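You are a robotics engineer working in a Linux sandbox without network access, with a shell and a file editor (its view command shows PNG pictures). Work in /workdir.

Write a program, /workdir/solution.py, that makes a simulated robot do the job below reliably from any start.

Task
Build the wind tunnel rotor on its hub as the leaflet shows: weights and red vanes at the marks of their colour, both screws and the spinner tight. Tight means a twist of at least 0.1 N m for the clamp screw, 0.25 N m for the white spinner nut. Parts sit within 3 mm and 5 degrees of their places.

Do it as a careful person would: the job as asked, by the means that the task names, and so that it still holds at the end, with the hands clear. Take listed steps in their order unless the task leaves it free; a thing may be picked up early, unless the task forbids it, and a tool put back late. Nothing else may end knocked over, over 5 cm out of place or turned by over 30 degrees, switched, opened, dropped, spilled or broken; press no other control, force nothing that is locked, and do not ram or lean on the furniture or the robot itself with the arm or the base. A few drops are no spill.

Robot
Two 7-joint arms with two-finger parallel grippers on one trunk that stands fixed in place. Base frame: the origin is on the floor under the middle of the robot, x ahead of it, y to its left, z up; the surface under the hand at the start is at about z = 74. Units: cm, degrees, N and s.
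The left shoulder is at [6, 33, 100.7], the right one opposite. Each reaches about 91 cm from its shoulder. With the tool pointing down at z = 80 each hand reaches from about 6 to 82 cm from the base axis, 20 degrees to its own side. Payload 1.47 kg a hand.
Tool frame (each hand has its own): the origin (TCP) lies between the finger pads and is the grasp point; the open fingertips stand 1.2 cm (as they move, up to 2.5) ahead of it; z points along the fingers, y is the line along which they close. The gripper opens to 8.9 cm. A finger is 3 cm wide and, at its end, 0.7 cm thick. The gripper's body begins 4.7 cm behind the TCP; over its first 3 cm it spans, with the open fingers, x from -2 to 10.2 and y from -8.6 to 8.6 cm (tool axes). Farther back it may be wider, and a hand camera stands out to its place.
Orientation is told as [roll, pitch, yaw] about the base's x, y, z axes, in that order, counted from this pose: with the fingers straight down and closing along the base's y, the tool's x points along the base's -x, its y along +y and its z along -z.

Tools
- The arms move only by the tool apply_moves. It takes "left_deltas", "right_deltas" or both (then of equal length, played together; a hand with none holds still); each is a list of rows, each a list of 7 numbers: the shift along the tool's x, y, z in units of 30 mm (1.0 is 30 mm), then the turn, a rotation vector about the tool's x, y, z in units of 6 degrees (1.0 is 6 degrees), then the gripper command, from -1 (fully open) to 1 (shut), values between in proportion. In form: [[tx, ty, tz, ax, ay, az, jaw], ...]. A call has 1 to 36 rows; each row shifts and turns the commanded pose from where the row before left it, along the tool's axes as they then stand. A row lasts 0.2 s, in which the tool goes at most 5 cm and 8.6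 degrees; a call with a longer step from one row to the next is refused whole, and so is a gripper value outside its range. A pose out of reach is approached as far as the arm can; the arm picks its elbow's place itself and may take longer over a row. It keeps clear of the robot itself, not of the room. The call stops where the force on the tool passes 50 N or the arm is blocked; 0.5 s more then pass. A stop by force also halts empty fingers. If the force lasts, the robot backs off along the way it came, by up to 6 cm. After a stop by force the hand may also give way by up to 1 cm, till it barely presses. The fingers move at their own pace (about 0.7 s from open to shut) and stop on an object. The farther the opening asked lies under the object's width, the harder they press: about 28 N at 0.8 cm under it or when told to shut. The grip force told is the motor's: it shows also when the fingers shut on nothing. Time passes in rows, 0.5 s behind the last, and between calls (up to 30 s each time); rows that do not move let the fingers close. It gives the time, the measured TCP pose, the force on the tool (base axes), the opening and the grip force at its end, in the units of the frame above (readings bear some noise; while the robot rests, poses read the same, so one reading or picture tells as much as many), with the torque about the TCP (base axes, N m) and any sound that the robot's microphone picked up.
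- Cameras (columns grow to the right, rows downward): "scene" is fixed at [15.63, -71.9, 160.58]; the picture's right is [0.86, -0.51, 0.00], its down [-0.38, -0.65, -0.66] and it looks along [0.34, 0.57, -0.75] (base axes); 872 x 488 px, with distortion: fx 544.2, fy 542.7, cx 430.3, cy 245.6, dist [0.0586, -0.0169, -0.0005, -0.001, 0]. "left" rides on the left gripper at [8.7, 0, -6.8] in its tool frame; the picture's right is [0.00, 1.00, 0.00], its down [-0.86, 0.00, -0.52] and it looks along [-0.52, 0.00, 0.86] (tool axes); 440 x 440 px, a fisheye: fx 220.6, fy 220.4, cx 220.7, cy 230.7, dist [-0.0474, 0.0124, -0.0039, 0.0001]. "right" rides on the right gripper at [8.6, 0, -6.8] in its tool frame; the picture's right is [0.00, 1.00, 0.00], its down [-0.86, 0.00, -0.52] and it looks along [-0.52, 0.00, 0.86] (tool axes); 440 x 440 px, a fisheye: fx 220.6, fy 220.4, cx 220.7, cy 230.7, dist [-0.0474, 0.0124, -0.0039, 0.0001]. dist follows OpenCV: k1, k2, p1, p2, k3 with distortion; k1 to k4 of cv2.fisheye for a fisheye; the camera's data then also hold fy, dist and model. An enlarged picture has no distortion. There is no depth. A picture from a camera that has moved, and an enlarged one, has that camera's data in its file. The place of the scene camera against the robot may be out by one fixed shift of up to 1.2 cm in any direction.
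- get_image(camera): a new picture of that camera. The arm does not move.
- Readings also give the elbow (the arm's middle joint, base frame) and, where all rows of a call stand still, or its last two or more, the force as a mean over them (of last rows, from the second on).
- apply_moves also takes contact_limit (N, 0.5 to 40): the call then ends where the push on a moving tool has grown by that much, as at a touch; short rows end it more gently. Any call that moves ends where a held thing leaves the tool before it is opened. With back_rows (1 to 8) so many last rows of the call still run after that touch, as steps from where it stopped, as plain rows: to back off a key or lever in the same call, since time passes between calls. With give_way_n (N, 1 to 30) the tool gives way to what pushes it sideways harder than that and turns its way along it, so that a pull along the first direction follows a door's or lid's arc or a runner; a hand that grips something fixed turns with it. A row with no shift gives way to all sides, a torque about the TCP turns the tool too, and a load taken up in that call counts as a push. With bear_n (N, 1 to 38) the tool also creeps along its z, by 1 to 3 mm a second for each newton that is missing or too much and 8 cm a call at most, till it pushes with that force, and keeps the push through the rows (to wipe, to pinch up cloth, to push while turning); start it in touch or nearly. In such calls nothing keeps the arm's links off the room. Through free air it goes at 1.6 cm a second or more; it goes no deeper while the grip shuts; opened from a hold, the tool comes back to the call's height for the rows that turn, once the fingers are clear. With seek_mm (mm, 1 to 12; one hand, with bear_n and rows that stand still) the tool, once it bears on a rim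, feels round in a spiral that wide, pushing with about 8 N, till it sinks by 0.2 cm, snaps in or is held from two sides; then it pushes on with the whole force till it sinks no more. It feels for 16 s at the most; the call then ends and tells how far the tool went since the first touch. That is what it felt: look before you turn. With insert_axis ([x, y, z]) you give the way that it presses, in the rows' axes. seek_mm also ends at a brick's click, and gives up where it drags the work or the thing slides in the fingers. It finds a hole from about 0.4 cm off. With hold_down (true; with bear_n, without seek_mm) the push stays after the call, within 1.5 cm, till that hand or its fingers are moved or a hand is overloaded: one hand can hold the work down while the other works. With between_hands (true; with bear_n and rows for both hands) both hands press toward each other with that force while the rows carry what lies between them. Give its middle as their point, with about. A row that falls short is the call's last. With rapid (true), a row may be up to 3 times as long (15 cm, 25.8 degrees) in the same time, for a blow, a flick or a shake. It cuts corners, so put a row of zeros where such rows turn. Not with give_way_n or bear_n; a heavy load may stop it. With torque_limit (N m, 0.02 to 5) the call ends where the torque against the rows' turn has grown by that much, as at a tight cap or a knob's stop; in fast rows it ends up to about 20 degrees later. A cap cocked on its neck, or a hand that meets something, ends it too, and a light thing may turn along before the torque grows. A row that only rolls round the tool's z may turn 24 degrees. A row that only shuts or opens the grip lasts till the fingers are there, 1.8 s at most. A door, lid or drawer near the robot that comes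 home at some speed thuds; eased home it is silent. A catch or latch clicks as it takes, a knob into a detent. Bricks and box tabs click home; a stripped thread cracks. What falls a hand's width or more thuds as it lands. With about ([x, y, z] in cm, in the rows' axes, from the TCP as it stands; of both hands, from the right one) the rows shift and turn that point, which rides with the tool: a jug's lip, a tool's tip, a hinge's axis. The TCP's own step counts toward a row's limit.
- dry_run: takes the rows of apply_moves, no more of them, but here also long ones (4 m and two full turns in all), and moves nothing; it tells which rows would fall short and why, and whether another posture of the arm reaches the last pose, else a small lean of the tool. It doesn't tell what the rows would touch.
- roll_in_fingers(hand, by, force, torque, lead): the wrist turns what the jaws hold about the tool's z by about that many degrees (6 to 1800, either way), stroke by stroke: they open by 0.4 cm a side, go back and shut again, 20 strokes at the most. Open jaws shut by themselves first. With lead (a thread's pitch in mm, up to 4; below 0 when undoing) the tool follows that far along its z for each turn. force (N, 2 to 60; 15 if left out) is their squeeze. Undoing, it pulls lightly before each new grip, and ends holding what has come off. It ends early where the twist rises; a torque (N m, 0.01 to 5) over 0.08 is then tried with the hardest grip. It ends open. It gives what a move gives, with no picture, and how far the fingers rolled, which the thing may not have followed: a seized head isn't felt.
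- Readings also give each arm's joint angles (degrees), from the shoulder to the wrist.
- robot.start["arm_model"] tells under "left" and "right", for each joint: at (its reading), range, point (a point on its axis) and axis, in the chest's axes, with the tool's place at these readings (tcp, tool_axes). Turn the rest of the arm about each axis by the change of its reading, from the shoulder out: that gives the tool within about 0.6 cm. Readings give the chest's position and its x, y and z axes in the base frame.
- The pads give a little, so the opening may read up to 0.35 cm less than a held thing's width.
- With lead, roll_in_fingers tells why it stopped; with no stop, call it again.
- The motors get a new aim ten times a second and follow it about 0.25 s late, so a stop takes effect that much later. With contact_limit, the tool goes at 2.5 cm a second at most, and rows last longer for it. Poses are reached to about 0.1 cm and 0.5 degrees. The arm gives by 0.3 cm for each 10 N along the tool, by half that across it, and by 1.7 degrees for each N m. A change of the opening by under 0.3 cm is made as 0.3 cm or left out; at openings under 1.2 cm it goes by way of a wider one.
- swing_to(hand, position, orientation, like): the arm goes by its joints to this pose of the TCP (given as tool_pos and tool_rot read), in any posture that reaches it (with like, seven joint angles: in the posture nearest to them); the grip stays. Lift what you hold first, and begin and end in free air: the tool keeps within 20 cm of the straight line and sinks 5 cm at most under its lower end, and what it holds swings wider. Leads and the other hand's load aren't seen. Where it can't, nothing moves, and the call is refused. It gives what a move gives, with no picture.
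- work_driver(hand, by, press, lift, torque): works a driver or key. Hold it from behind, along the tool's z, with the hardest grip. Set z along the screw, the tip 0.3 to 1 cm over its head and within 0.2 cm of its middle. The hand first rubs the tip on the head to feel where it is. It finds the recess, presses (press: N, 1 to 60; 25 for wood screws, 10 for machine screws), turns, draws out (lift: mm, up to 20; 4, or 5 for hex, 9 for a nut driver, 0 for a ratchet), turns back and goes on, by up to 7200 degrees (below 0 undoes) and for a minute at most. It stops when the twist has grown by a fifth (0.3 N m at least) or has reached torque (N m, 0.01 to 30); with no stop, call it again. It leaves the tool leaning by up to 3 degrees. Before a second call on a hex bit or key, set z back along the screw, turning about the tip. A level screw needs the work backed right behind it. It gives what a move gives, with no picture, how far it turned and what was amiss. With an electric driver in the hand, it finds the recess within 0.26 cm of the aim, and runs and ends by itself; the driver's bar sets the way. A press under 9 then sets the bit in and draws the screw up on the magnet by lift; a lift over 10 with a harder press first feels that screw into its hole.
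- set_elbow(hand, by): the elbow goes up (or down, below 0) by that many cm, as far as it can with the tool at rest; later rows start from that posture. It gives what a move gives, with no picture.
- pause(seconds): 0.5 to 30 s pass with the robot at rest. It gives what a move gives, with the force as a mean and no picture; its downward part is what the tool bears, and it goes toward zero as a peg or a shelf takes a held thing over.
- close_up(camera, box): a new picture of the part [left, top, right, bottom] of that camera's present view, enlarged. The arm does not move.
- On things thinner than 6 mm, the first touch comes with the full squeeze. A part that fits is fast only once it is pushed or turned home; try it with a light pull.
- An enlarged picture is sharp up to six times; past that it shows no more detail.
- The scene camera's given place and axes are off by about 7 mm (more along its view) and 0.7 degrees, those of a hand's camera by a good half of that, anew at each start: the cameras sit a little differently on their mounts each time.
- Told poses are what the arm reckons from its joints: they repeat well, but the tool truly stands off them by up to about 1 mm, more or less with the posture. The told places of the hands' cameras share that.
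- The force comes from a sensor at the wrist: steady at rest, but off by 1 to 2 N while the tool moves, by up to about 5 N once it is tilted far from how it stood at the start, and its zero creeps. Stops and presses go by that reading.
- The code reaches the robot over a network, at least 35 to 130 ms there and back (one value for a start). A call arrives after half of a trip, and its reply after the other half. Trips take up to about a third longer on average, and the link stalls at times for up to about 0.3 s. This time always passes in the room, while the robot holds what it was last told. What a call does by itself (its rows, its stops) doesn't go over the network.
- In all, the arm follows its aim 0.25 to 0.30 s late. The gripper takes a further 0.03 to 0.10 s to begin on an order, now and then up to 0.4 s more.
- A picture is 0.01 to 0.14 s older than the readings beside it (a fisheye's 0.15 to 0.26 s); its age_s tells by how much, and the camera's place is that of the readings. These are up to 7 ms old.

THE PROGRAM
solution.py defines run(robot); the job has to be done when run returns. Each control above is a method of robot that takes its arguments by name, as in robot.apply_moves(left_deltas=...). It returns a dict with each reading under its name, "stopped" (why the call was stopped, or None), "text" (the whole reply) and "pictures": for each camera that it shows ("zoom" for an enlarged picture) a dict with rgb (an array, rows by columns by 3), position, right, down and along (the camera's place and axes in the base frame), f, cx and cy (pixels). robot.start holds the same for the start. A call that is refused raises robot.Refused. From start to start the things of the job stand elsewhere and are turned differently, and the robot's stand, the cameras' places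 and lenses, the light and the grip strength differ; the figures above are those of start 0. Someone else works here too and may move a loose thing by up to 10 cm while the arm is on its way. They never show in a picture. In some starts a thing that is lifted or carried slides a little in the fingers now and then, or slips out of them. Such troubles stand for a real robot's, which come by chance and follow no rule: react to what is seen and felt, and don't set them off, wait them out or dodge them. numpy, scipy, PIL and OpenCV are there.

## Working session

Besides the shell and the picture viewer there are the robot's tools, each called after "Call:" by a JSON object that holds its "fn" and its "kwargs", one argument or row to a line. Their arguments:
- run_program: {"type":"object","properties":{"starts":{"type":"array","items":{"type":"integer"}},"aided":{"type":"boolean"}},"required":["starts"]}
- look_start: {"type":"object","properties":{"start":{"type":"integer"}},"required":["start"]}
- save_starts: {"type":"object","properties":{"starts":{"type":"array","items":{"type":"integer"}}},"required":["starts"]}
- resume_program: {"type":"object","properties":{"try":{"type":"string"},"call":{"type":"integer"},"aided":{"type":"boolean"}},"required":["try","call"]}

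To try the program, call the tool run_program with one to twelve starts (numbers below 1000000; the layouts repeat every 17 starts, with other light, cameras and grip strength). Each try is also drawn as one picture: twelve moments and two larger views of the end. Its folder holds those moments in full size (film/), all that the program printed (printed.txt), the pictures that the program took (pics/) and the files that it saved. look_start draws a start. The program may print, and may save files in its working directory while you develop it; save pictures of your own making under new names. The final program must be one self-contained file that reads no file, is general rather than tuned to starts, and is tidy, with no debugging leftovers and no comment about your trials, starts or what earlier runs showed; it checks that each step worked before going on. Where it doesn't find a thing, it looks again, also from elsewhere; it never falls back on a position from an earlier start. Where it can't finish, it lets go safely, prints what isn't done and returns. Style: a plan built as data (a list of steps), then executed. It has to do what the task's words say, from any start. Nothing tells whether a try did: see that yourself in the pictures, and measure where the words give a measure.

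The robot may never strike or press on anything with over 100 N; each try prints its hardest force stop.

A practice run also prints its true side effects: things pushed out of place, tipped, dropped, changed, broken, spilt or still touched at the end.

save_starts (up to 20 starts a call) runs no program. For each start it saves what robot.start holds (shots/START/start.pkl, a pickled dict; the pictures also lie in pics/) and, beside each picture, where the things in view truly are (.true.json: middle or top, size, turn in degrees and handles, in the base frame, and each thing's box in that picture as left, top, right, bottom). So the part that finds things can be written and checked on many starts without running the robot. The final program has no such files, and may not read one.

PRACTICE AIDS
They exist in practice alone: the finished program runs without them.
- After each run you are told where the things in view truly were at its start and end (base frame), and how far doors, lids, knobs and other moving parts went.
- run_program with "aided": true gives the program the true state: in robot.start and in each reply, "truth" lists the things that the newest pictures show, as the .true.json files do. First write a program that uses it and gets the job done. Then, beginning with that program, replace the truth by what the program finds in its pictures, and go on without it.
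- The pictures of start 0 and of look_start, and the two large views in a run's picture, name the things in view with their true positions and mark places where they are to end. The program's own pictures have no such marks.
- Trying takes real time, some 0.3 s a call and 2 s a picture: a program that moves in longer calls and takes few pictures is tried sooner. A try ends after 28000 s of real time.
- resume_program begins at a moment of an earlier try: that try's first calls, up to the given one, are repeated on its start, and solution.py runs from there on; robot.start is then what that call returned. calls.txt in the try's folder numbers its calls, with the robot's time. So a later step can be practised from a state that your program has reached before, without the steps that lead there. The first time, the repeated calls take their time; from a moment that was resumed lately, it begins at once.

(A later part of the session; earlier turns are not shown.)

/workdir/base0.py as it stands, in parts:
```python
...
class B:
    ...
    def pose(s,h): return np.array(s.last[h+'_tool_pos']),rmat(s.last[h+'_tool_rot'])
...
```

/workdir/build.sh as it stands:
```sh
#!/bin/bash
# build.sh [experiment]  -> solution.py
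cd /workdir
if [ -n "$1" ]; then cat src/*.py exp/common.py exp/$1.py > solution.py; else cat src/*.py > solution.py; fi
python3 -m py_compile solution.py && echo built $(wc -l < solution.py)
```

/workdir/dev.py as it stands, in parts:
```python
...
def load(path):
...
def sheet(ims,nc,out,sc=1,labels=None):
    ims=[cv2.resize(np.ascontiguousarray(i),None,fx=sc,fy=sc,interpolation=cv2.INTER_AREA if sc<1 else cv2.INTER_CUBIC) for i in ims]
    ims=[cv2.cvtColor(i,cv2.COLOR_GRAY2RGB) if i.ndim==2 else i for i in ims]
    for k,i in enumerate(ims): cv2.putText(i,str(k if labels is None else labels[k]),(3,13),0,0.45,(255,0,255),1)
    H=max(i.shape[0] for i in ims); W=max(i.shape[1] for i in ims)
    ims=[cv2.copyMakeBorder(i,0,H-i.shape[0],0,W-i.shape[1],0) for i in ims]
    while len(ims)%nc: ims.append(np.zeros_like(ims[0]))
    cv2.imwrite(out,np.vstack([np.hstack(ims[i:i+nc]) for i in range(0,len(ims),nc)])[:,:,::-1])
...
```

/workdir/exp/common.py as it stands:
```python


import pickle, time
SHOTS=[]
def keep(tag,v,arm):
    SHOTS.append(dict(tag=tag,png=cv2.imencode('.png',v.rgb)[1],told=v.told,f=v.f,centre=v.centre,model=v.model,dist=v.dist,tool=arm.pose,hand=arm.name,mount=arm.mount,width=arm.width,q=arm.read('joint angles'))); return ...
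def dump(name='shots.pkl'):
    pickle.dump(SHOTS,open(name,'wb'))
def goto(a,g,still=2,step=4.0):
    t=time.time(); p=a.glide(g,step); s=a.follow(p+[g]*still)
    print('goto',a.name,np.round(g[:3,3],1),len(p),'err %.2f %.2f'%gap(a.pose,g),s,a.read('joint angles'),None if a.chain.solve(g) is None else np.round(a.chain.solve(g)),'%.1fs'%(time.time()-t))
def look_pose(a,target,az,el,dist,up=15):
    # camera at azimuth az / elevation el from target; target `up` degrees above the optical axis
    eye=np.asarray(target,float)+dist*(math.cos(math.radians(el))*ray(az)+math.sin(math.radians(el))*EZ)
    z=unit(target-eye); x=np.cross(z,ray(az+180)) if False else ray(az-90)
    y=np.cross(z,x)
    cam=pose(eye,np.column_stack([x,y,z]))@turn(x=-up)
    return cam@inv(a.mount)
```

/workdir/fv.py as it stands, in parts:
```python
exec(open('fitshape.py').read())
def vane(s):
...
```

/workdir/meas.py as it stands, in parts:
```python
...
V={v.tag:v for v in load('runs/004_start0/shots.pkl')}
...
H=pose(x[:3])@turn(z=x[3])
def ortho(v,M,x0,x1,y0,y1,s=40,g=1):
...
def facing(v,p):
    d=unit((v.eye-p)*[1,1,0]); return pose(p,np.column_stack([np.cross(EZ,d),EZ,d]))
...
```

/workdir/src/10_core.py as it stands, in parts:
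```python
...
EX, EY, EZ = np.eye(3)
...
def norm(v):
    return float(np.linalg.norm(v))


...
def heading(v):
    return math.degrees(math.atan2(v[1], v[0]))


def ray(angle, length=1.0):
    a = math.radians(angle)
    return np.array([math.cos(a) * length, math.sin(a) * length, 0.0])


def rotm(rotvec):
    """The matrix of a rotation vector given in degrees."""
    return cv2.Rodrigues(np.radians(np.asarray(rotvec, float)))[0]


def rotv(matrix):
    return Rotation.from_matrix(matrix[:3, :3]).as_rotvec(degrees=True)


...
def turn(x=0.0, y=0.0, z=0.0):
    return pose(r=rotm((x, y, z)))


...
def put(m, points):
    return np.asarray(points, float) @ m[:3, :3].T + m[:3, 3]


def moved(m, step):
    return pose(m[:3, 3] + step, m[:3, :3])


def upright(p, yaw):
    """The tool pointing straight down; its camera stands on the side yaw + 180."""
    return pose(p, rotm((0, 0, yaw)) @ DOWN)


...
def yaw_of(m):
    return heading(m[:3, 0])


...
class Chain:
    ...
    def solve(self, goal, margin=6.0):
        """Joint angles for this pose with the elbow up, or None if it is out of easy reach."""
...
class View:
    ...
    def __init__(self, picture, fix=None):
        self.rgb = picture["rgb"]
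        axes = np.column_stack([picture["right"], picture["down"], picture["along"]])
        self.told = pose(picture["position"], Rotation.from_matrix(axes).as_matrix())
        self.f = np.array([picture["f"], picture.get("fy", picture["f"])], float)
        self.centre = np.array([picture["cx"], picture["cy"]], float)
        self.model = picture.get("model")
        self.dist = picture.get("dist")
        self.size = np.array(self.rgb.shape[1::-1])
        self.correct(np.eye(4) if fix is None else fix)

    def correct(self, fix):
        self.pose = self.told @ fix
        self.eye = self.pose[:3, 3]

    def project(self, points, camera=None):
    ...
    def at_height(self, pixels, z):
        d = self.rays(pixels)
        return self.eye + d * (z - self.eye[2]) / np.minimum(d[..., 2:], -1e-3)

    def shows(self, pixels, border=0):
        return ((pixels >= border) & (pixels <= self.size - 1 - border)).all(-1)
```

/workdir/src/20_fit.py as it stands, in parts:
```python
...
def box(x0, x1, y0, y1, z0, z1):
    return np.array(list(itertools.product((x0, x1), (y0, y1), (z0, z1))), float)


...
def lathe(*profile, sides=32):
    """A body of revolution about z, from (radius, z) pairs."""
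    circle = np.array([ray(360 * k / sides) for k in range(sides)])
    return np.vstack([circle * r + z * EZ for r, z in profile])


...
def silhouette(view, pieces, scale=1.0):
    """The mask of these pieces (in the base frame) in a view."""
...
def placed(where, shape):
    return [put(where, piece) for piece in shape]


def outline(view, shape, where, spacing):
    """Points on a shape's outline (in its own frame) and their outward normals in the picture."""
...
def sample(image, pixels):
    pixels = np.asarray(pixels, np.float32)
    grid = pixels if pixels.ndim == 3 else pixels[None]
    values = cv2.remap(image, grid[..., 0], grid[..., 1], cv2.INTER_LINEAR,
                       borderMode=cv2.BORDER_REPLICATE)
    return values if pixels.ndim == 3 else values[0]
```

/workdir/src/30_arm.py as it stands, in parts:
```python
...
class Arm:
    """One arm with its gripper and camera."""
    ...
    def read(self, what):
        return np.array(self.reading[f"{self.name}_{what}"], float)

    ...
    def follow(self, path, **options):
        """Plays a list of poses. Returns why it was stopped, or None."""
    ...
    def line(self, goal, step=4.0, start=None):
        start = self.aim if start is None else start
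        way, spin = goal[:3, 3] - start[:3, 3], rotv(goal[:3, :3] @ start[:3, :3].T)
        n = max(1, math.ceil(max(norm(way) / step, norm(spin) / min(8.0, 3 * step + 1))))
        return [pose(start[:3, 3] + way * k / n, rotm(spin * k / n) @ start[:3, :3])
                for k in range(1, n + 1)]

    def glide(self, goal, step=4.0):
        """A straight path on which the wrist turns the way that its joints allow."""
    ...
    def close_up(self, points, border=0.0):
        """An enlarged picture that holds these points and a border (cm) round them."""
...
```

View /workdir/v/a.png

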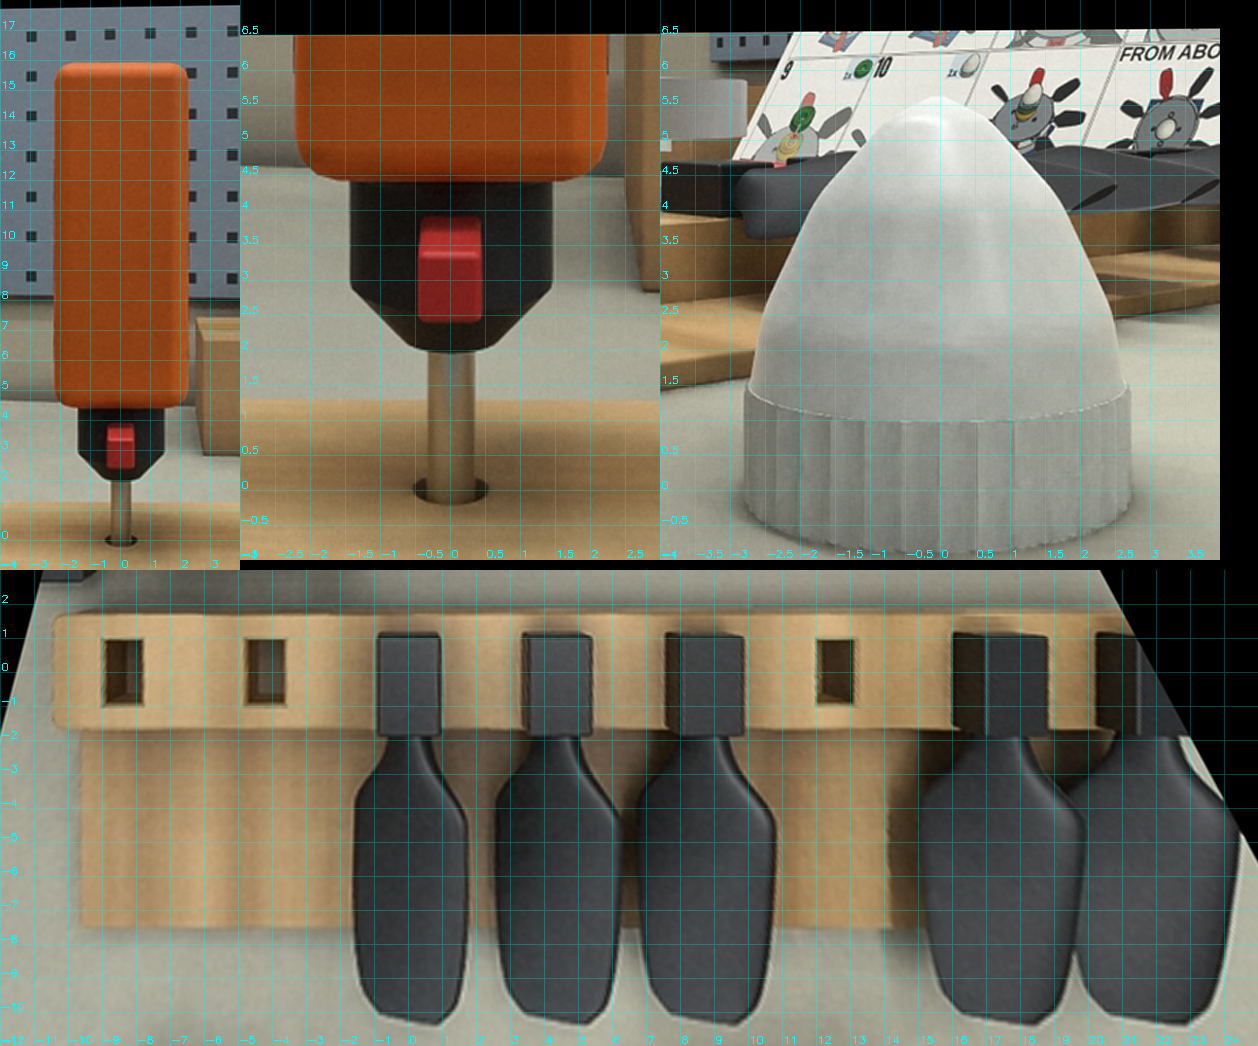

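```bash
cd /workdir
cat > exp/mot1.py <<'EOF'
def run(robot):
    np.set_printoptions(precision=3,suppress=True,linewidth=150)
    R=Arm(robot,'right'); L=Arm(robot,'left')
    def err(a,g,tag=''): print(tag,'err',a.pose[:3,3]-g[:3,3],np.round(rotv(a.pose[:3,:3]@g[:3,:3].T),1),'F',a.read('force'),'t',a.reading['time_s'])
    def shots(a,tag,target,views,zooms):
        target=np.array(target,float)
        for az,el,d in views:
            g=look_pose(a,target,az,el,d,up=min(15,max(0,el-59)))
            if a.chain.solve(g) is None: print('skip',tag,az,el); continue
            a.follow(a.glide(g)+[g]*2)
            for k,(off,r) in enumerate(zooms):
                keep(f'{tag}{k}_{az}_{el}',a.close_up(target+off,r),a)
    for p,yaw in (([45,-62,100],-150),([55,-65,84],-100),([50,-66,80],-200)):
        g=upright(p,yaw); R.follow(R.glide(g)); err(R,g,'arrive')
        R.follow([g]); err(R,g,' still'); 
        for k in range(3):
            R.aim=R.pose; R.follow([g]); err(R,g,' corr')
    for w in (8.87,7,6,5,4,3,2,1,0.3):
        R.opening=w; R.follow(R.line(upright([50,-66,77.3],-200))); R.follow([R.aim])
        s=R.follow(R.line(upright([50,-66,74.5],-200),.2),contact_limit=3); print(w,R.width,s,R.pose[:3,3],R.read('force'))
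    print(R.reading['text'][:300])
    g=R.pose
    R.follow([g]); err(R,g,'after stop still')
    g=moved(g,[0,0,-.4]); R.follow([g]); err(R,g,'push .4'); R.follow([g]); err(R,g,'still')
    g=moved(g,[0,0,1.4]); R.follow([g]); err(R,g,'up 1.4')
    R.follow([g]*10,bear_n=10); err(R,g,'bear'); print([l for l in R.reading['text'].split('\n') if not l.startswith(('left_','right_','chest'))])
    R.follow([g]); err(R,g,'still'); 
    R.aim=R.pose; g=upright([50,-66,80],-200); R.follow(R.line(g)); err(R,g,'up')
    s=R.follow(R.line(upright([50,-66,74.5],-200),1),contact_limit=4); print(s,R.pose[:3,3],R.read('force'),R.reading['time_s'])
    R.follow(R.line(upright([45,-62,100],-200))); R.opening=8.87
    t=time.time(); g=upright([40,-35,110],170)
    R.reading=robot.swing_to(hand='right',position=[40,-35,110],orientation=[0,0,170],like=[float(x) for x in R.chain.solve(g)]); R.aim=g; err(R,g,'swing'); print(time.time()-t,R.read('joint angles'),R.chain.solve(g))
    shots(L,'hub',[54.4,-6.2,80.6],[(a,72,24) for a in (180,270,0,90)]+[(a,35,25) for a in (110,200)],[((0,0,0),9.5)])
    L.follow(L.glide(upright([45,10,100],90)))
    shots(L,'tray',[38.5,15.5,76],[(a,72,24) for a in (270,0,90)]+[(220,25,20),(310,20,20)],[((0,0,0),10),((3.0,-1,0),3.5)])
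    L.follow(L.glide(upright([45,20,100],90)))
    shots(L,'disc',[61.4,15.4,75],[(a,72,22) for a in (270,0,90)]+[(110,12,22)],[((0,0,0),9),((0,0,0),4.5)])
    L.follow(L.glide(upright([50,35,100],180)))
    shots(L,'ring',[49,35,75],[(a,72,22) for a in (270,90)]+[(60,10,20)],[((0,0,0),10)])
    L.follow(L.glide(upright([40,35,112],180)))
    for w in (8.87,6,4,3,2,1.4,0.5,8.87):
        L.opening=w; L.follow([L.aim]); keep(f'own_{w}',L.close_up(put(L.pose,[0,0,1]),max(w/2+1.5,3.5)),L)
    for yaw in (-180,-90):
        g=upright([45,-15,98],yaw); R.follow(R.glide(g))
        g=look_pose(L,np.array([45,-15,104.]),90,0,40,8); L.follow(L.glide(g)+[g]*2)
        for w in ((8.87,5,1.5) if yaw==-90 else (1.5,)):
            R.opening=w; R.follow([R.aim]); L.reading=R.reading
            keep(f'grip_{yaw}_{w}',L.close_up([45,-15,106],13),L); SHOTS[-1]['other']=R.pose; SHOTS[-1]['ow']=R.width
            keep(f'tip_{yaw}_{w}',L.close_up([45,-15,100],6),L); SHOTS[-1]['other']=R.pose; SHOTS[-1]['ow']=R.width
    dump()
EOF
./build.sh mot1
```

```text
built 477
```

Call:
{"fn": "run_program", "kwargs": {
  "starts": [0],
  "aided": true
}}

```text
start 0: the program ran to its end; ended at 188 s after 135 calls; force stops 0; side effects: none; picture: runs/005_start0/film.png
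truly, at the start (base frame, cm): brass balance weight middle [32.3, 41.5, 75.4], turned -33.0 degrees; brass balance weight middle [36.3, 12.9, 76.0], turned -51.0 degrees; blue balance weight middle [37.5, 31.7, 75.4], turned 97.0 degrees; blue balance weight middle [38.9, 9.6, 76.0], turned -51.0 degrees; steel dowel pin middle [49.7, 24.7, 76.2], turned -67.0 degrees; steel dowel pin middle [36.9, 18.8, 76.8], turned -51.0 degrees; black rotor vane middle [58.2, -33.3, 76.6], turned -76.0 degrees; black rotor vane middle [70.4, -30.3, 76.6], turned -76.0 degrees; red gauge vane middle [43.5, -16.6, 75.1], turned 77.0 degrees; black rotor vane middle [62.2, -32.3, 76.6], turned -76.0 degrees; black rotor vane middle [74.5, -29.3, 76.6], turned -76.0 degrees; black rotor vane middle [54.1, -34.3, 76.6], turned -76.0 degrees; red gauge vane middle [67.1, -3.5, 75.1], turned 136.0 degrees; black rotor vane middle [45.5, -27.4, 75.1], turned 14.0 degrees; rotor clamp disc middle [61.4, 15.4, 75.0], turned 8.0 degrees; yellow power ring middle [47.4, 31.1, 74.9], turned 30.0 degrees
truly, at the end (base frame, cm): brass balance weight middle [32.3, 41.5, 75.4], turned -33.0 degrees; brass balance weight middle [36.3, 12.9, 76.0], turned -51.0 degrees; blue balance weight middle [37.5, 31.7, 75.4], turned 97.0 degrees; blue balance weight middle [38.9, 9.6, 76.0], turned -51.0 degrees; steel dowel pin middle [49.7, 24.7, 76.2], turned -67.0 degrees; steel dowel pin middle [36.9, 18.8, 76.8], turned -51.0 degrees; black rotor vane middle [58.2, -33.3, 76.6], turned -76.0 degrees; black rotor vane middle [70.4, -30.3, 76.6], turned -76.0 degrees; red gauge vane middle [43.5, -16.6, 75.1], turned 77.0 degrees; black rotor vane middle [62.2, -32.3, 76.6], turned -76.0 degrees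; black rotor vane middle [74.5, -29.3, 76.6], turned -76.0 degrees; black rotor vane middle [54.1, -34.3, 76.6], turned -76.0 degrees; red gauge vane middle [67.1, -3.5, 75.1], turned 136.0 degrees; black rotor vane middle [45.5, -27.4, 75.1], turned 14.0 degrees; rotor clamp disc middle [61.4, 15.4, 75.0], turned 8.0 degrees; yellow power ring middle [47.4, 31.1, 74.9], turned 30.0 degrees
 hand): the force on the tool changed by as much as was asked; the commanded pose now lies on the row's line, as far along as the tool got [ 49.99 -66.03  76.31] [-0.2  0.3  0.5]
4 4.01 stopped in row 6 (right hand): the force on the tool changed by as much as was asked; the commanded pose now lies on the row's line, as far along as the tool got [ 49.98 -66.01  76.43] [0.  0.3 0.1]
3 2.99 stopped in row 6 (right hand): the force on the tool changed by as much as was asked; the commanded pose now lies on the row's line, as far along as the tool got [ 50.04 -65.91  76.51] [ 0.1 -0.1  0.3]
2 2.01 stopped in row 6 (right hand): the force on the tool changed by as much as was asked; the commanded pose now lies on the row's line, as far along as the tool got [ 49.94 -66.05  76.54] [0.1 0.2 0.1]
1 0.99 stopped in row 6 (right hand): the force on the tool changed by as much as was asked; the commanded pose now lies on the row's line, as far along as the tool got [ 50.09 -66.02  76.54] [0.3 0.  0.4]
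0.3 0.2 stopped in row 6 (right hand): the force on the tool changed by as much as was asked; the commanded pose now lies on the row's line, as far along as the tool got [ 49.96 -65.94  76.48] [0.2 0.  0.2]
time_s: 59.3
left_tool_pos: [32.67, 21.54, 116.08]
left_tool_rot: [0.0, -0.1, -0.1]
left_force: [0.0, -0.1, 0.0]
left_wrist_torque: [0.01, -0.01, 0.0]
left_gripper_width: 8.87
left_gripper_force: 0.1
left_joint angles: [52.5, -35.3, -17.6, 114.3, -10.3, 99.5, -143.9]
left_elbow: [-0.61, 44.1, 127.49
after stop still err [-0.01 -0.01  0.  ] [0. 0. 0.] F [0.  0.2 0.2] t 60.2
push .4 err [ 0.   -0.01  0.4 ] [-0.  -0.  -0.1] F [-2.7  2.6  7.7] t 61.1
still err [ 0.   -0.01  0.4 ] [-0.  -0.  -0.1] F [-3.   2.5  7.8] t 61.9
up 1.4 err [ 0.   -0.01  0.01] [-0.  -0.  -0.1] F [0.2 0.1 0. ] t 62.8
bear err [ 0.06 -0.01 -1.  ] [0.1 0.1 0. ] F [-3.   3.3  8.6] t 65.4
['time_s: 65.4', "right joints allow a turn about the tool's z of: [230.0, -190.0]"]
still err [ 0.06 -0.01 -1.  ] [0.1 0.1 0. ] F [-2.9  3.4  8.6] t 66.3
up err [-0.06  0.06 -0.51] [-0.  -0.1 -0.1] F [-0.2  0.   0.3] t 67.1
stopped in row 5 (right hand): the force on the tool changed by as much as was asked; the commanded pose now lies on the row's line, as far along as the tool got [ 49.95 -66.05  76.48] [0.2 0.2 0.9] 69.4
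swing err [-0.01 -0.03 -0.02] [-0.2  0.  -0. ] F [ 0.4 -0.1  0. ] t 73.3
1.3692901134490967 [ -3.3 -26.3   0.  120.2  -0.2  86.1   6.7] [ -3.358 -26.215   0.    120.13   -0.002  86.089   6.646]
```

```bash
cd /workdir; d=$(ls -d runs/* | tail -1); echo $d; head -28 $d/printed.txt | cut -c1-250
```

```text
runs/005_start0
arrive err [ 0.   -0.07 -0.01] [0.2 0.  0. ] F [ 0.1  0.3 -0.1] t 4.8
 still err [ 0.    0.   -0.03] [ 0.1 -0.   0.1] F [ 0.2  0.3 -0.1] t 5.7
 corr err [ 0.    0.   -0.03] [ 0.1 -0.   0.1] F [0.  0.2 0.2] t 6.5
 corr err [ 0.01  0.01 -0.04] [-0.3  0.3  0.1] F [-0.1  0.3  0.2] t 7.4
 corr err [-0.01 -0.02  0.07] [-0.1 -0.4 -0.4] F [-0.1  0.  -0.1] t 8.2
arrive err [ 0.09 -0.13  0.13] [-0.1 -0.4 -0.1] F [0.3 0.5 0. ] t 10.3
 still err [ 0.04 -0.09  0.11] [-0.1 -0.5 -0.2] F [ 0.1 -0.1  0. ] t 11.2
 corr err [0.03 0.06 0.  ] [ 0.2 -0.  -0.2] F [-0.2 -0.2 -0.1] t 12.0
 corr err [-0.02 -0.04  0.02] [-0.3  0.2  0.3] F [0.  0.1 0. ] t 12.9
 corr err [-0.02 -0.01  0.  ] [ 0.2 -0.  -0.2] F [0.1 0.1 0.1] t 13.8
arrive err [ 0.01  0.01 -0.06] [ 0.2  0.2 -0.3] F [0.  0.1 0. ] t 17.6
 still err [ 0.01  0.   -0.05] [ 0.2  0.2 -0.1] F [-0.1  0.3  0.1] t 18.4
 corr err [ 0.02 -0.02  0.05] [-0.1 -0.3 -0.1] F [ 0.1 -0.2 -0.1] t 19.3
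 corr err [-0.02  0.01 -0.07] [ 0.2  0.2 -0.1] F [0.2 0.  0.1] t 20.2
 corr err [0.02 0.   0.05] [ 0.2  0.2 -0.1] F [0.2 0.2 0. ] t 21.0
8.87 8.87 stopped in row 13 (right hand): the force on the tool changed by as much as was asked; the commanded pose now lies on the row's line, as far along as the tool got [ 50.   -65.99  75.22] [0.1 0.4 0.2]
7 7.0 stopped in row 9 (right hand): the force on the tool changed by as much as was asked; the commanded pose now lies on the row's line, as far along as the tool got [ 49.95 -66.    75.86] [0.2 0.1 0.6]
6 5.98 stopped in row 8 (right hand): the force on the tool changed by as much as was asked; the commanded pose now lies on the row's line, as far along as the tool got [ 50.05 -65.99  76.09] [0.3 0.  0. ]
5 5.0 stopped in row 8 (right hand): the force on the tool changed by as much as was asked; the commanded pose now lies on the row's line, as far along as the tool got [ 49.99 -66.03  76.31] [-0.2  0.3  0.5]
4 4.01 stopped in row 6 (right hand): the force on the tool changed by as much as was asked; the commanded pose now lies on the row's line, as far along as the tool got [ 49.98 -66.01  76.43] [0.  0.3 0.1]
3 2.99 stopped in row 6 (right hand): the force on the tool changed by as much as was asked; the commanded pose now lies on the row's line, as far along as the tool got [ 50.04 -65.91  76.51] [ 0.1 -0.1  0.3]
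2 2.01 stopped in row 6 (right hand): the force on the tool changed by as much as was asked; the commanded pose now lies on the row's line, as far along as the tool got [ 49.94 -66.05  76.54] [0.1 0.2 0.1]
1 0.99 stopped in row 6 (right hand): the force on the tool changed by as much as was asked; the commanded pose now lies on the row's line, as far along as the tool got [ 50.09 -66.02  76.54] [0.3 0.  0.4]
0.3 0.2 stopped in row 6 (right hand): the force on the tool changed by as much as was asked; the commanded pose now lies on the row's line, as far along as the tool got [ 49.96 -65.94  76.48] [0.2 0.  0.2]
time_s: 59.3
left_tool_pos: [32.67, 21.54, 116.08]
left_tool_rot: [0.0, -0.1, -0.1]
left_force: [0.0, -0.1, 0.0]
```

```bash
cd /workdir
cat >> src/20_fit.py <<'EOF'


# ---------------------------------------------------------- fitting shapes

def channel(view, name):
    """An image in which things of this colour are high; "any" keeps all three colours."""
    if name not in view.channels:
        rgb = cv2.GaussianBlur(view.rgb.astype(np.float32), (0, 0), 0.8) * view.balance
        r, g, b = cv2.split(rgb / (rgb.sum(-1, keepdims=True) + 45))
        view.channels[name] = {
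            "red": lambda: 2 * (r - g) - 2 * np.maximum(g - b, 0),
            "blue": lambda: 2 * (b - r),
            "yellow": lambda: 3 * (np.minimum(r, g) - b),
            "green": lambda: 3 * (g - r),
            "warm": lambda: 3 * (r - b),
            "cool": lambda: 10 * (b - (r + g) / 2),
            "vivid": lambda: 2 * (np.maximum(r, b) - np.minimum(r, b)),
            "dark": lambda: -rgb[..., 0] / 150,
            "any": lambda: rgb / 200,
        }[name]().astype(np.float32)
    return view.channels[name]


def edge_strength(view, colour, pixels, normals, offsets):
    """How sharply the colour falls off along each normal, at each offset."""
    profile = sample(channel(view, colour), pixels[:, None] + normals[:, None] * offsets[None, :, None])
    slope = -ndimage.gaussian_filter1d(profile, 1.6, axis=1, order=1) * 8
    return np.linalg.norm(slope, axis=2) if slope.ndim == 3 else slope


def visible_outline(view, shape, where, hidden):
    spacing = float(np.clip(0.12 * view.scale(where[:3, 3]), 3, 6))
    points, normals = outline(view, shape, where, spacing)
    pixels = view.project(put(where, points))
    keep = view.shows(pixels, 3)
    if hidden is not None and keep.any():
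        keep &= sample(hidden, pixels) == 0
    return points[keep], pixels[keep], normals[keep]


def best_shift(view, traces, reach):
    """The shift in the picture, within reach pixels, at which these outlines meet most edges."""
    step = max(1.0, reach / 22)
    line = np.arange(-reach, reach + step / 2, step)
    shifts = np.stack(np.meshgrid(line, line), -1).reshape(-1, 2)
    total = np.zeros(len(shifts))
    thin = max(1, sum(len(t[2]) for t in traces) // 150)
    for colour, _, pixels, normals in traces:
        image = cv2.GaussianBlur(channel(view, colour), (0, 0), step * 0.6)
        at = pixels[::thin, None] + shifts[None]
        across = normals[::thin, None] * (1 + step * 0.7)
        fall = sample(image, at - across) - sample(image, at + across)
        fall = np.linalg.norm(fall, axis=2) if fall.ndim == 3 else fall
        total += np.tanh(np.maximum(fall, 0) / 0.2).sum(0)
    return shifts[np.argmax(total * (1 - 0.1 * (shifts ** 2).sum(1) / reach ** 2))]


def find_edges(view, colour, pixels, normals, reach):
    """The nearest clear edge along each normal, and whether there is one."""
    offsets = np.arange(-reach - 3, reach + 3.1, 0.5)
    strength = edge_strength(view, colour, pixels, normals, offsets)
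    before, here, after = strength[:, 4:-6], strength[:, 5:-5], strength[:, 6:-4]
    offsets = offsets[5:-5]
    merit = np.where((here >= before) & (here >= after), np.sqrt(np.maximum(here, 0)), 0)
    k = np.argmax(merit * np.exp(-0.6 * (offsets / reach) ** 2), 1)
    i = np.arange(len(k))
    bend = np.minimum(before[i, k] - 2 * here[i, k] + after[i, k], -1e-6)
    offset = offsets[k] + 0.25 * np.clip((before[i, k] - after[i, k]) / bend, -1, 1)
    return pixels + normals * offset[:, None], merit[i, k] ** 2 > 0.055


def fit(views, features, guess, freedom, reach=0.3, search=0.0, hide=(), axes=None, arm=None):
    """Moves a model till its outlines lie on the edges in the views.

    features: (shape, colour) pairs. freedom: how far the guess may be off along and about
    the axes (the base's unless given). hide: pieces behind which the outline is not used.
    With arm, the mount of its camera is corrected as well.
    Returns the pose and the share of the outline that was found.
    """
    axes = np.eye(3) if axes is None else axes
    spread = np.r_[freedom, (0.5, 0.5, 0.7, 0.5, 0.5, 0.5) if arm else np.zeros(6)]
    free = np.flatnonzero(spread)
    x = np.zeros(12)
    if arm:
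        x[6:] = np.r_[arm.fix[:3, 3], rotv(arm.fix)]
    masks = [cv2.dilate(silhouette(v, [*hide, *v.fingers]), np.ones((7, 7), np.uint8)) for v in views]

    def unpack(x):
        where = pose(guess[:3, 3] + axes @ x[:3], rotm(axes @ x[3:6]) @ guess[:3, :3])
        return where, pose(x[6:9], rotm(x[9:]))

    def misses(x, matches):
        where, fix = unpack(x)
        return np.concatenate([
            ((v.project(put(where, points), v.told @ fix if arm else None) - edges) * normals).sum(1) / scale
            for v, scale, points, edges, normals in matches])

    stages = ([search] if search else []) + [reach, reach * 0.7, reach * 0.45, reach * 0.3, 0.06]
    for stage, span in enumerate(stages):
        where, matches, count = unpack(x)[0], [], 0
        for view, mask in zip(views, masks):
            scale = view.scale(where[:3, 3])
            traces = [(colour, *visible_outline(view, shape, where, mask)) for shape, colour in features]
            traces = [t for t in traces if len(t[1])]
            searching = search and stage == 0 and traces
            offset = best_shift(view, traces, span * scale) if searching else None
            for colour, points, pixels, normals in traces:
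                count += len(points)
                if searching:
                    matches.append((view, scale, points, pixels + offset, normals))
                else:
                    edges, ok = find_edges(view, colour, pixels, normals, max(span * scale, 2.0))
                    matches.append((view, scale, points[ok], edges[ok], normals[ok]))
        if sum(len(m[2]) for m in matches) < 6:
            return guess, 0.0
        noise = np.concatenate([np.full(len(m[2]), max(span / 4, 0.025, 0.6 / m[1])) for m in matches])
        for _ in range(3):
            miss = misses(x, matches)
            jac = np.array([(misses(x + 1e-3 * np.eye(12)[k], matches) - miss) / 1e-3 for k in free])
            weight = 0.2 / (noise ** 2 + miss ** 2)
            prior = 1 / spread[free] ** 2
            if len(free):
                x[free] -= np.linalg.solve((jac * weight) @ jac.T + np.diag(prior),
                                           jac @ (weight * miss) + prior * x[free])
        if arm:
            arm.fix = unpack(x)[1]
            for view in views:
                view.correct(arm.fix)
    return unpack(x)[0], float((np.abs(misses(x, matches)) < 2.4 * noise).sum() / count)
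EOF
python3 - <<'EOF'
import re
s=open('/workdir/src/10_core.py').read()
s=s.replace('''        self.correct(np.eye(4) if fix is None else fix)
''','''        self.balance = np.ones(3, np.float32)
        self.channels = {}
        self.fingers = []
        self.correct(np.eye(4) if fix is None else fix)
''')
s=s.replace('''    def shows(self''','''    def scale(self, point):
        """Pixels per cm at a point."""
        to = point - self.eye
        return self.f[0] / max(norm(to) if self.model == "fisheye" else to @ self.pose[:3, 2], 2.0)

    def shows(self''')
open('/workdir/src/10_core.py','w').write(s)
EOF
cat > meas2.py <<'EOF'
exec(open('fitshape.py').read())
V0=V; V={v.tag:v for v in load('runs/005_start0/shots.pkl')}
feat=[([put(pose(ray(22.5+90*k,3.6)),lathe((1.234,0)))],'vivid') for k in range(4)]+[([box(s*5.51,s*8.1,u*.757,u*1.542,0,0)],'red') for s in (1,-1) for u in (1,-1)]
class A: fix=np.eye(4)
vs=[v for t,v in V.items() if t.startswith('hub')]
import time; t=time.time()
H2,q=fit(vs,feat,H,(2,2,1,0,0,5),.4,search=1.5,arm=A,hide=placed(H,[lathe((.9,0),(.9,8))]))
if __name__=='__main__': print(H2[:3,3],yaw_of(H2),H[:3,3],yaw_of(H),q,A.fix[:3,3],rotv(A.fix),len(vs),time.time()-t)
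for t,v in V0.items():
    if v.hand=='left': V['o'+t]=v
for v in V.values(): v.correct(A.fix)
EOF
python3 - <<'EOF'
exec(open('/workdir/meas2.py').read())
print([t for t in V if t[:3] in('tra','dis','rin')])
ims=[]
for t,ax in (('grip_-180_1.5',0),('grip_-90_8.87',1),('grip_-90_1.5',1)):
    v=V[t]; T=v.extra['other']; M=T@pose(r=np.column_stack([np.eye(3)[ax],-EZ,np.cross(np.eye(3)[ax],-EZ)]))
    ims.append(ortho(v,M,-10,12,-4,18,20,2))
for t,ax in (('tip_-180_1.5',0),('tip_-90_5',1),('tip_-90_1.5',1)):
    v=V[t]; T=v.extra['other']; M=T@pose(r=np.column_stack([np.eye(3)[ax],-EZ,np.cross(np.eye(3)[ax],-EZ)]))
    ims.append(ortho(v,M,-5.5,5.5,-3.5,7.5,40,1))
sheet(ims,3,'v/a.png')
EOF
```

```text
[54.409 -6.337 80.541] 36.23513696988233 [54.442 -6.226 80.655] 36.53141137058483 0.9876288659793815 [ 0.383  0.048 -0.005] [ 0.003 -0.248  0.165] 6 0.4040961265563965
['tray0_270_72', 'tray1_270_72', 'tray0_0_72', 'tray1_0_72', 'tray0_90_72', 'tray1_90_72', 'tray0_220_25', 'tray1_220_25', 'tray0_310_20', 'tray1_310_20', 'disc0_270_72', 'disc1_270_72', 'disc0_0_72', 'disc1_0_72', 'disc0_90_72', 'disc1_90_72', 'disc0_110_12', 'disc1_110_12', 'ring0_270_72', 'ring0_90_72', 'ring0_60_10']
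```

View /workdir/v/a.png

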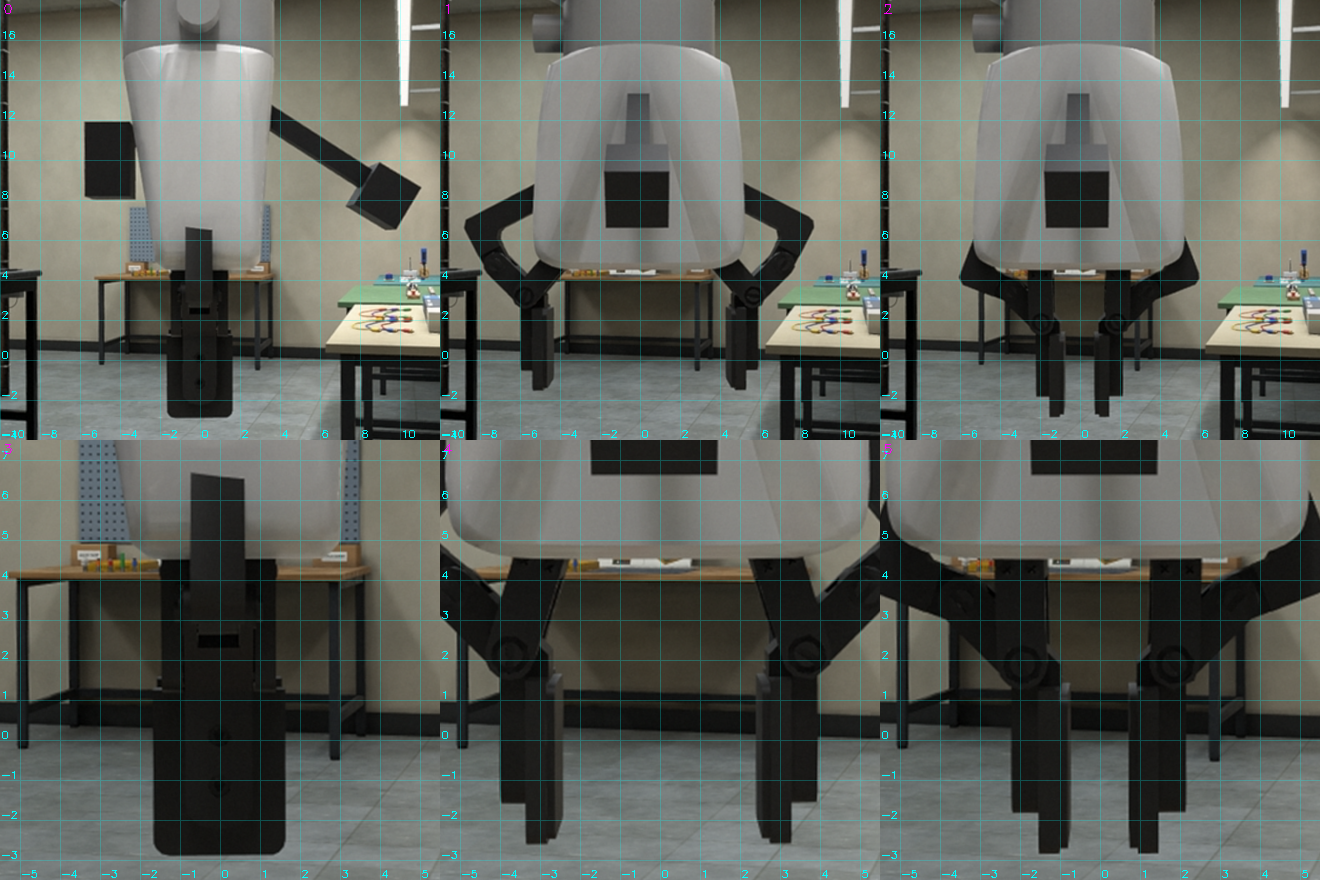

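```bash
cd /workdir
python3 - <<'EOF'
exec(open('/workdir/meas2.py').read())
W=[lathe((.6,0),(.7,.1),(.7,2.7),(.6,2.8))]
vs=[V[t] for t in V if t.startswith('tray')]
b,q=fit(vs,[(W,'blue')],pose([38.9,9.6,74.6]),(1,1,0,0,0,0),.3,.8,hide=[box(30,45,5,15,74,75.5)][:0]); print(b[:3,3],q)
c,q=fit(vs,[(W,'yellow')],pose([36.3,12.9,74.6]),(1,1,0,0,0,0),.3,.8); print(c[:3,3],q,norm(b[:3,3]-c[:3,3]),heading(b[:3,3]-c[:3,3]))
T=pose([b[0,3],b[1,3],75.8])@turn(z=heading(b[:3,3]-c[:3,3]))
a1=ortho(V['tray0_270_72'],T,-16,4,-3.5,7.5,32); a2=ortho(V['tray0_90_72'],T,-16,4,-3.5,7.5,32)
D=pose([61.4,15.4,74.4])@turn(z=8)
d1=ortho(V['disc0_0_72'],D,-8.5,8.5,-8.5,8.5,25)
v=V['disc0_110_12']; d2=ortho(v,facing(v,np.array([61.4,15.4,74])),-8.5,8.5,-1,3.2,50,.5)
S=put(T,[0,4.2,0]); S[2]=74
v=V['tray1_220_25']; s1=ortho(v,facing(v,S),-1,1,1.2,3.3,100,.5)
v=V['ring0_270_72']; 
m=channel(v,'green')>.5; ys,xs=np.nonzero(m); G=v.at_height([xs.mean(),ys.mean()],74.7); G[2]=74
G,q=fit([V['ring0_270_72'],V['ring0_90_72']],[([lathe((2.7,0),(2.7,1.2))],'green')],pose(G),(1,1,0,0,0,0),.3,.8); print(G[:3,3],q)
v=V['ring0_60_10']; s2=ortho(v,facing(v,G[:3,3]),-3.25,3.25,-.3,1.8,100,.5)
right=np.vstack([d2,np.hstack([s1,s2])[:,:850]]); right=cv2.copyMakeBorder(right,0,425-right.shape[0],0,5,0)
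cv2.imwrite('v/a.png',np.vstack([np.hstack([a1,a2]),np.hstack([d1,right])])[:,:,::-1])
EOF
```

```text
[54.409 -6.337 80.541] 36.23513696988233 [54.442 -6.226 80.655] 36.53141137058483 0.9876288659793815 [ 0.383  0.048 -0.005] [ 0.003 -0.248  0.165] 6 0.39372682571411133
[38.881  9.514 74.6  ] 0.556923076923077
[36.239 12.819 74.6  ] 0.6306306306306306 4.2313602131085615 -51.360582965184065
[48.663 43.902 74.   ] 0.968944099378882
```

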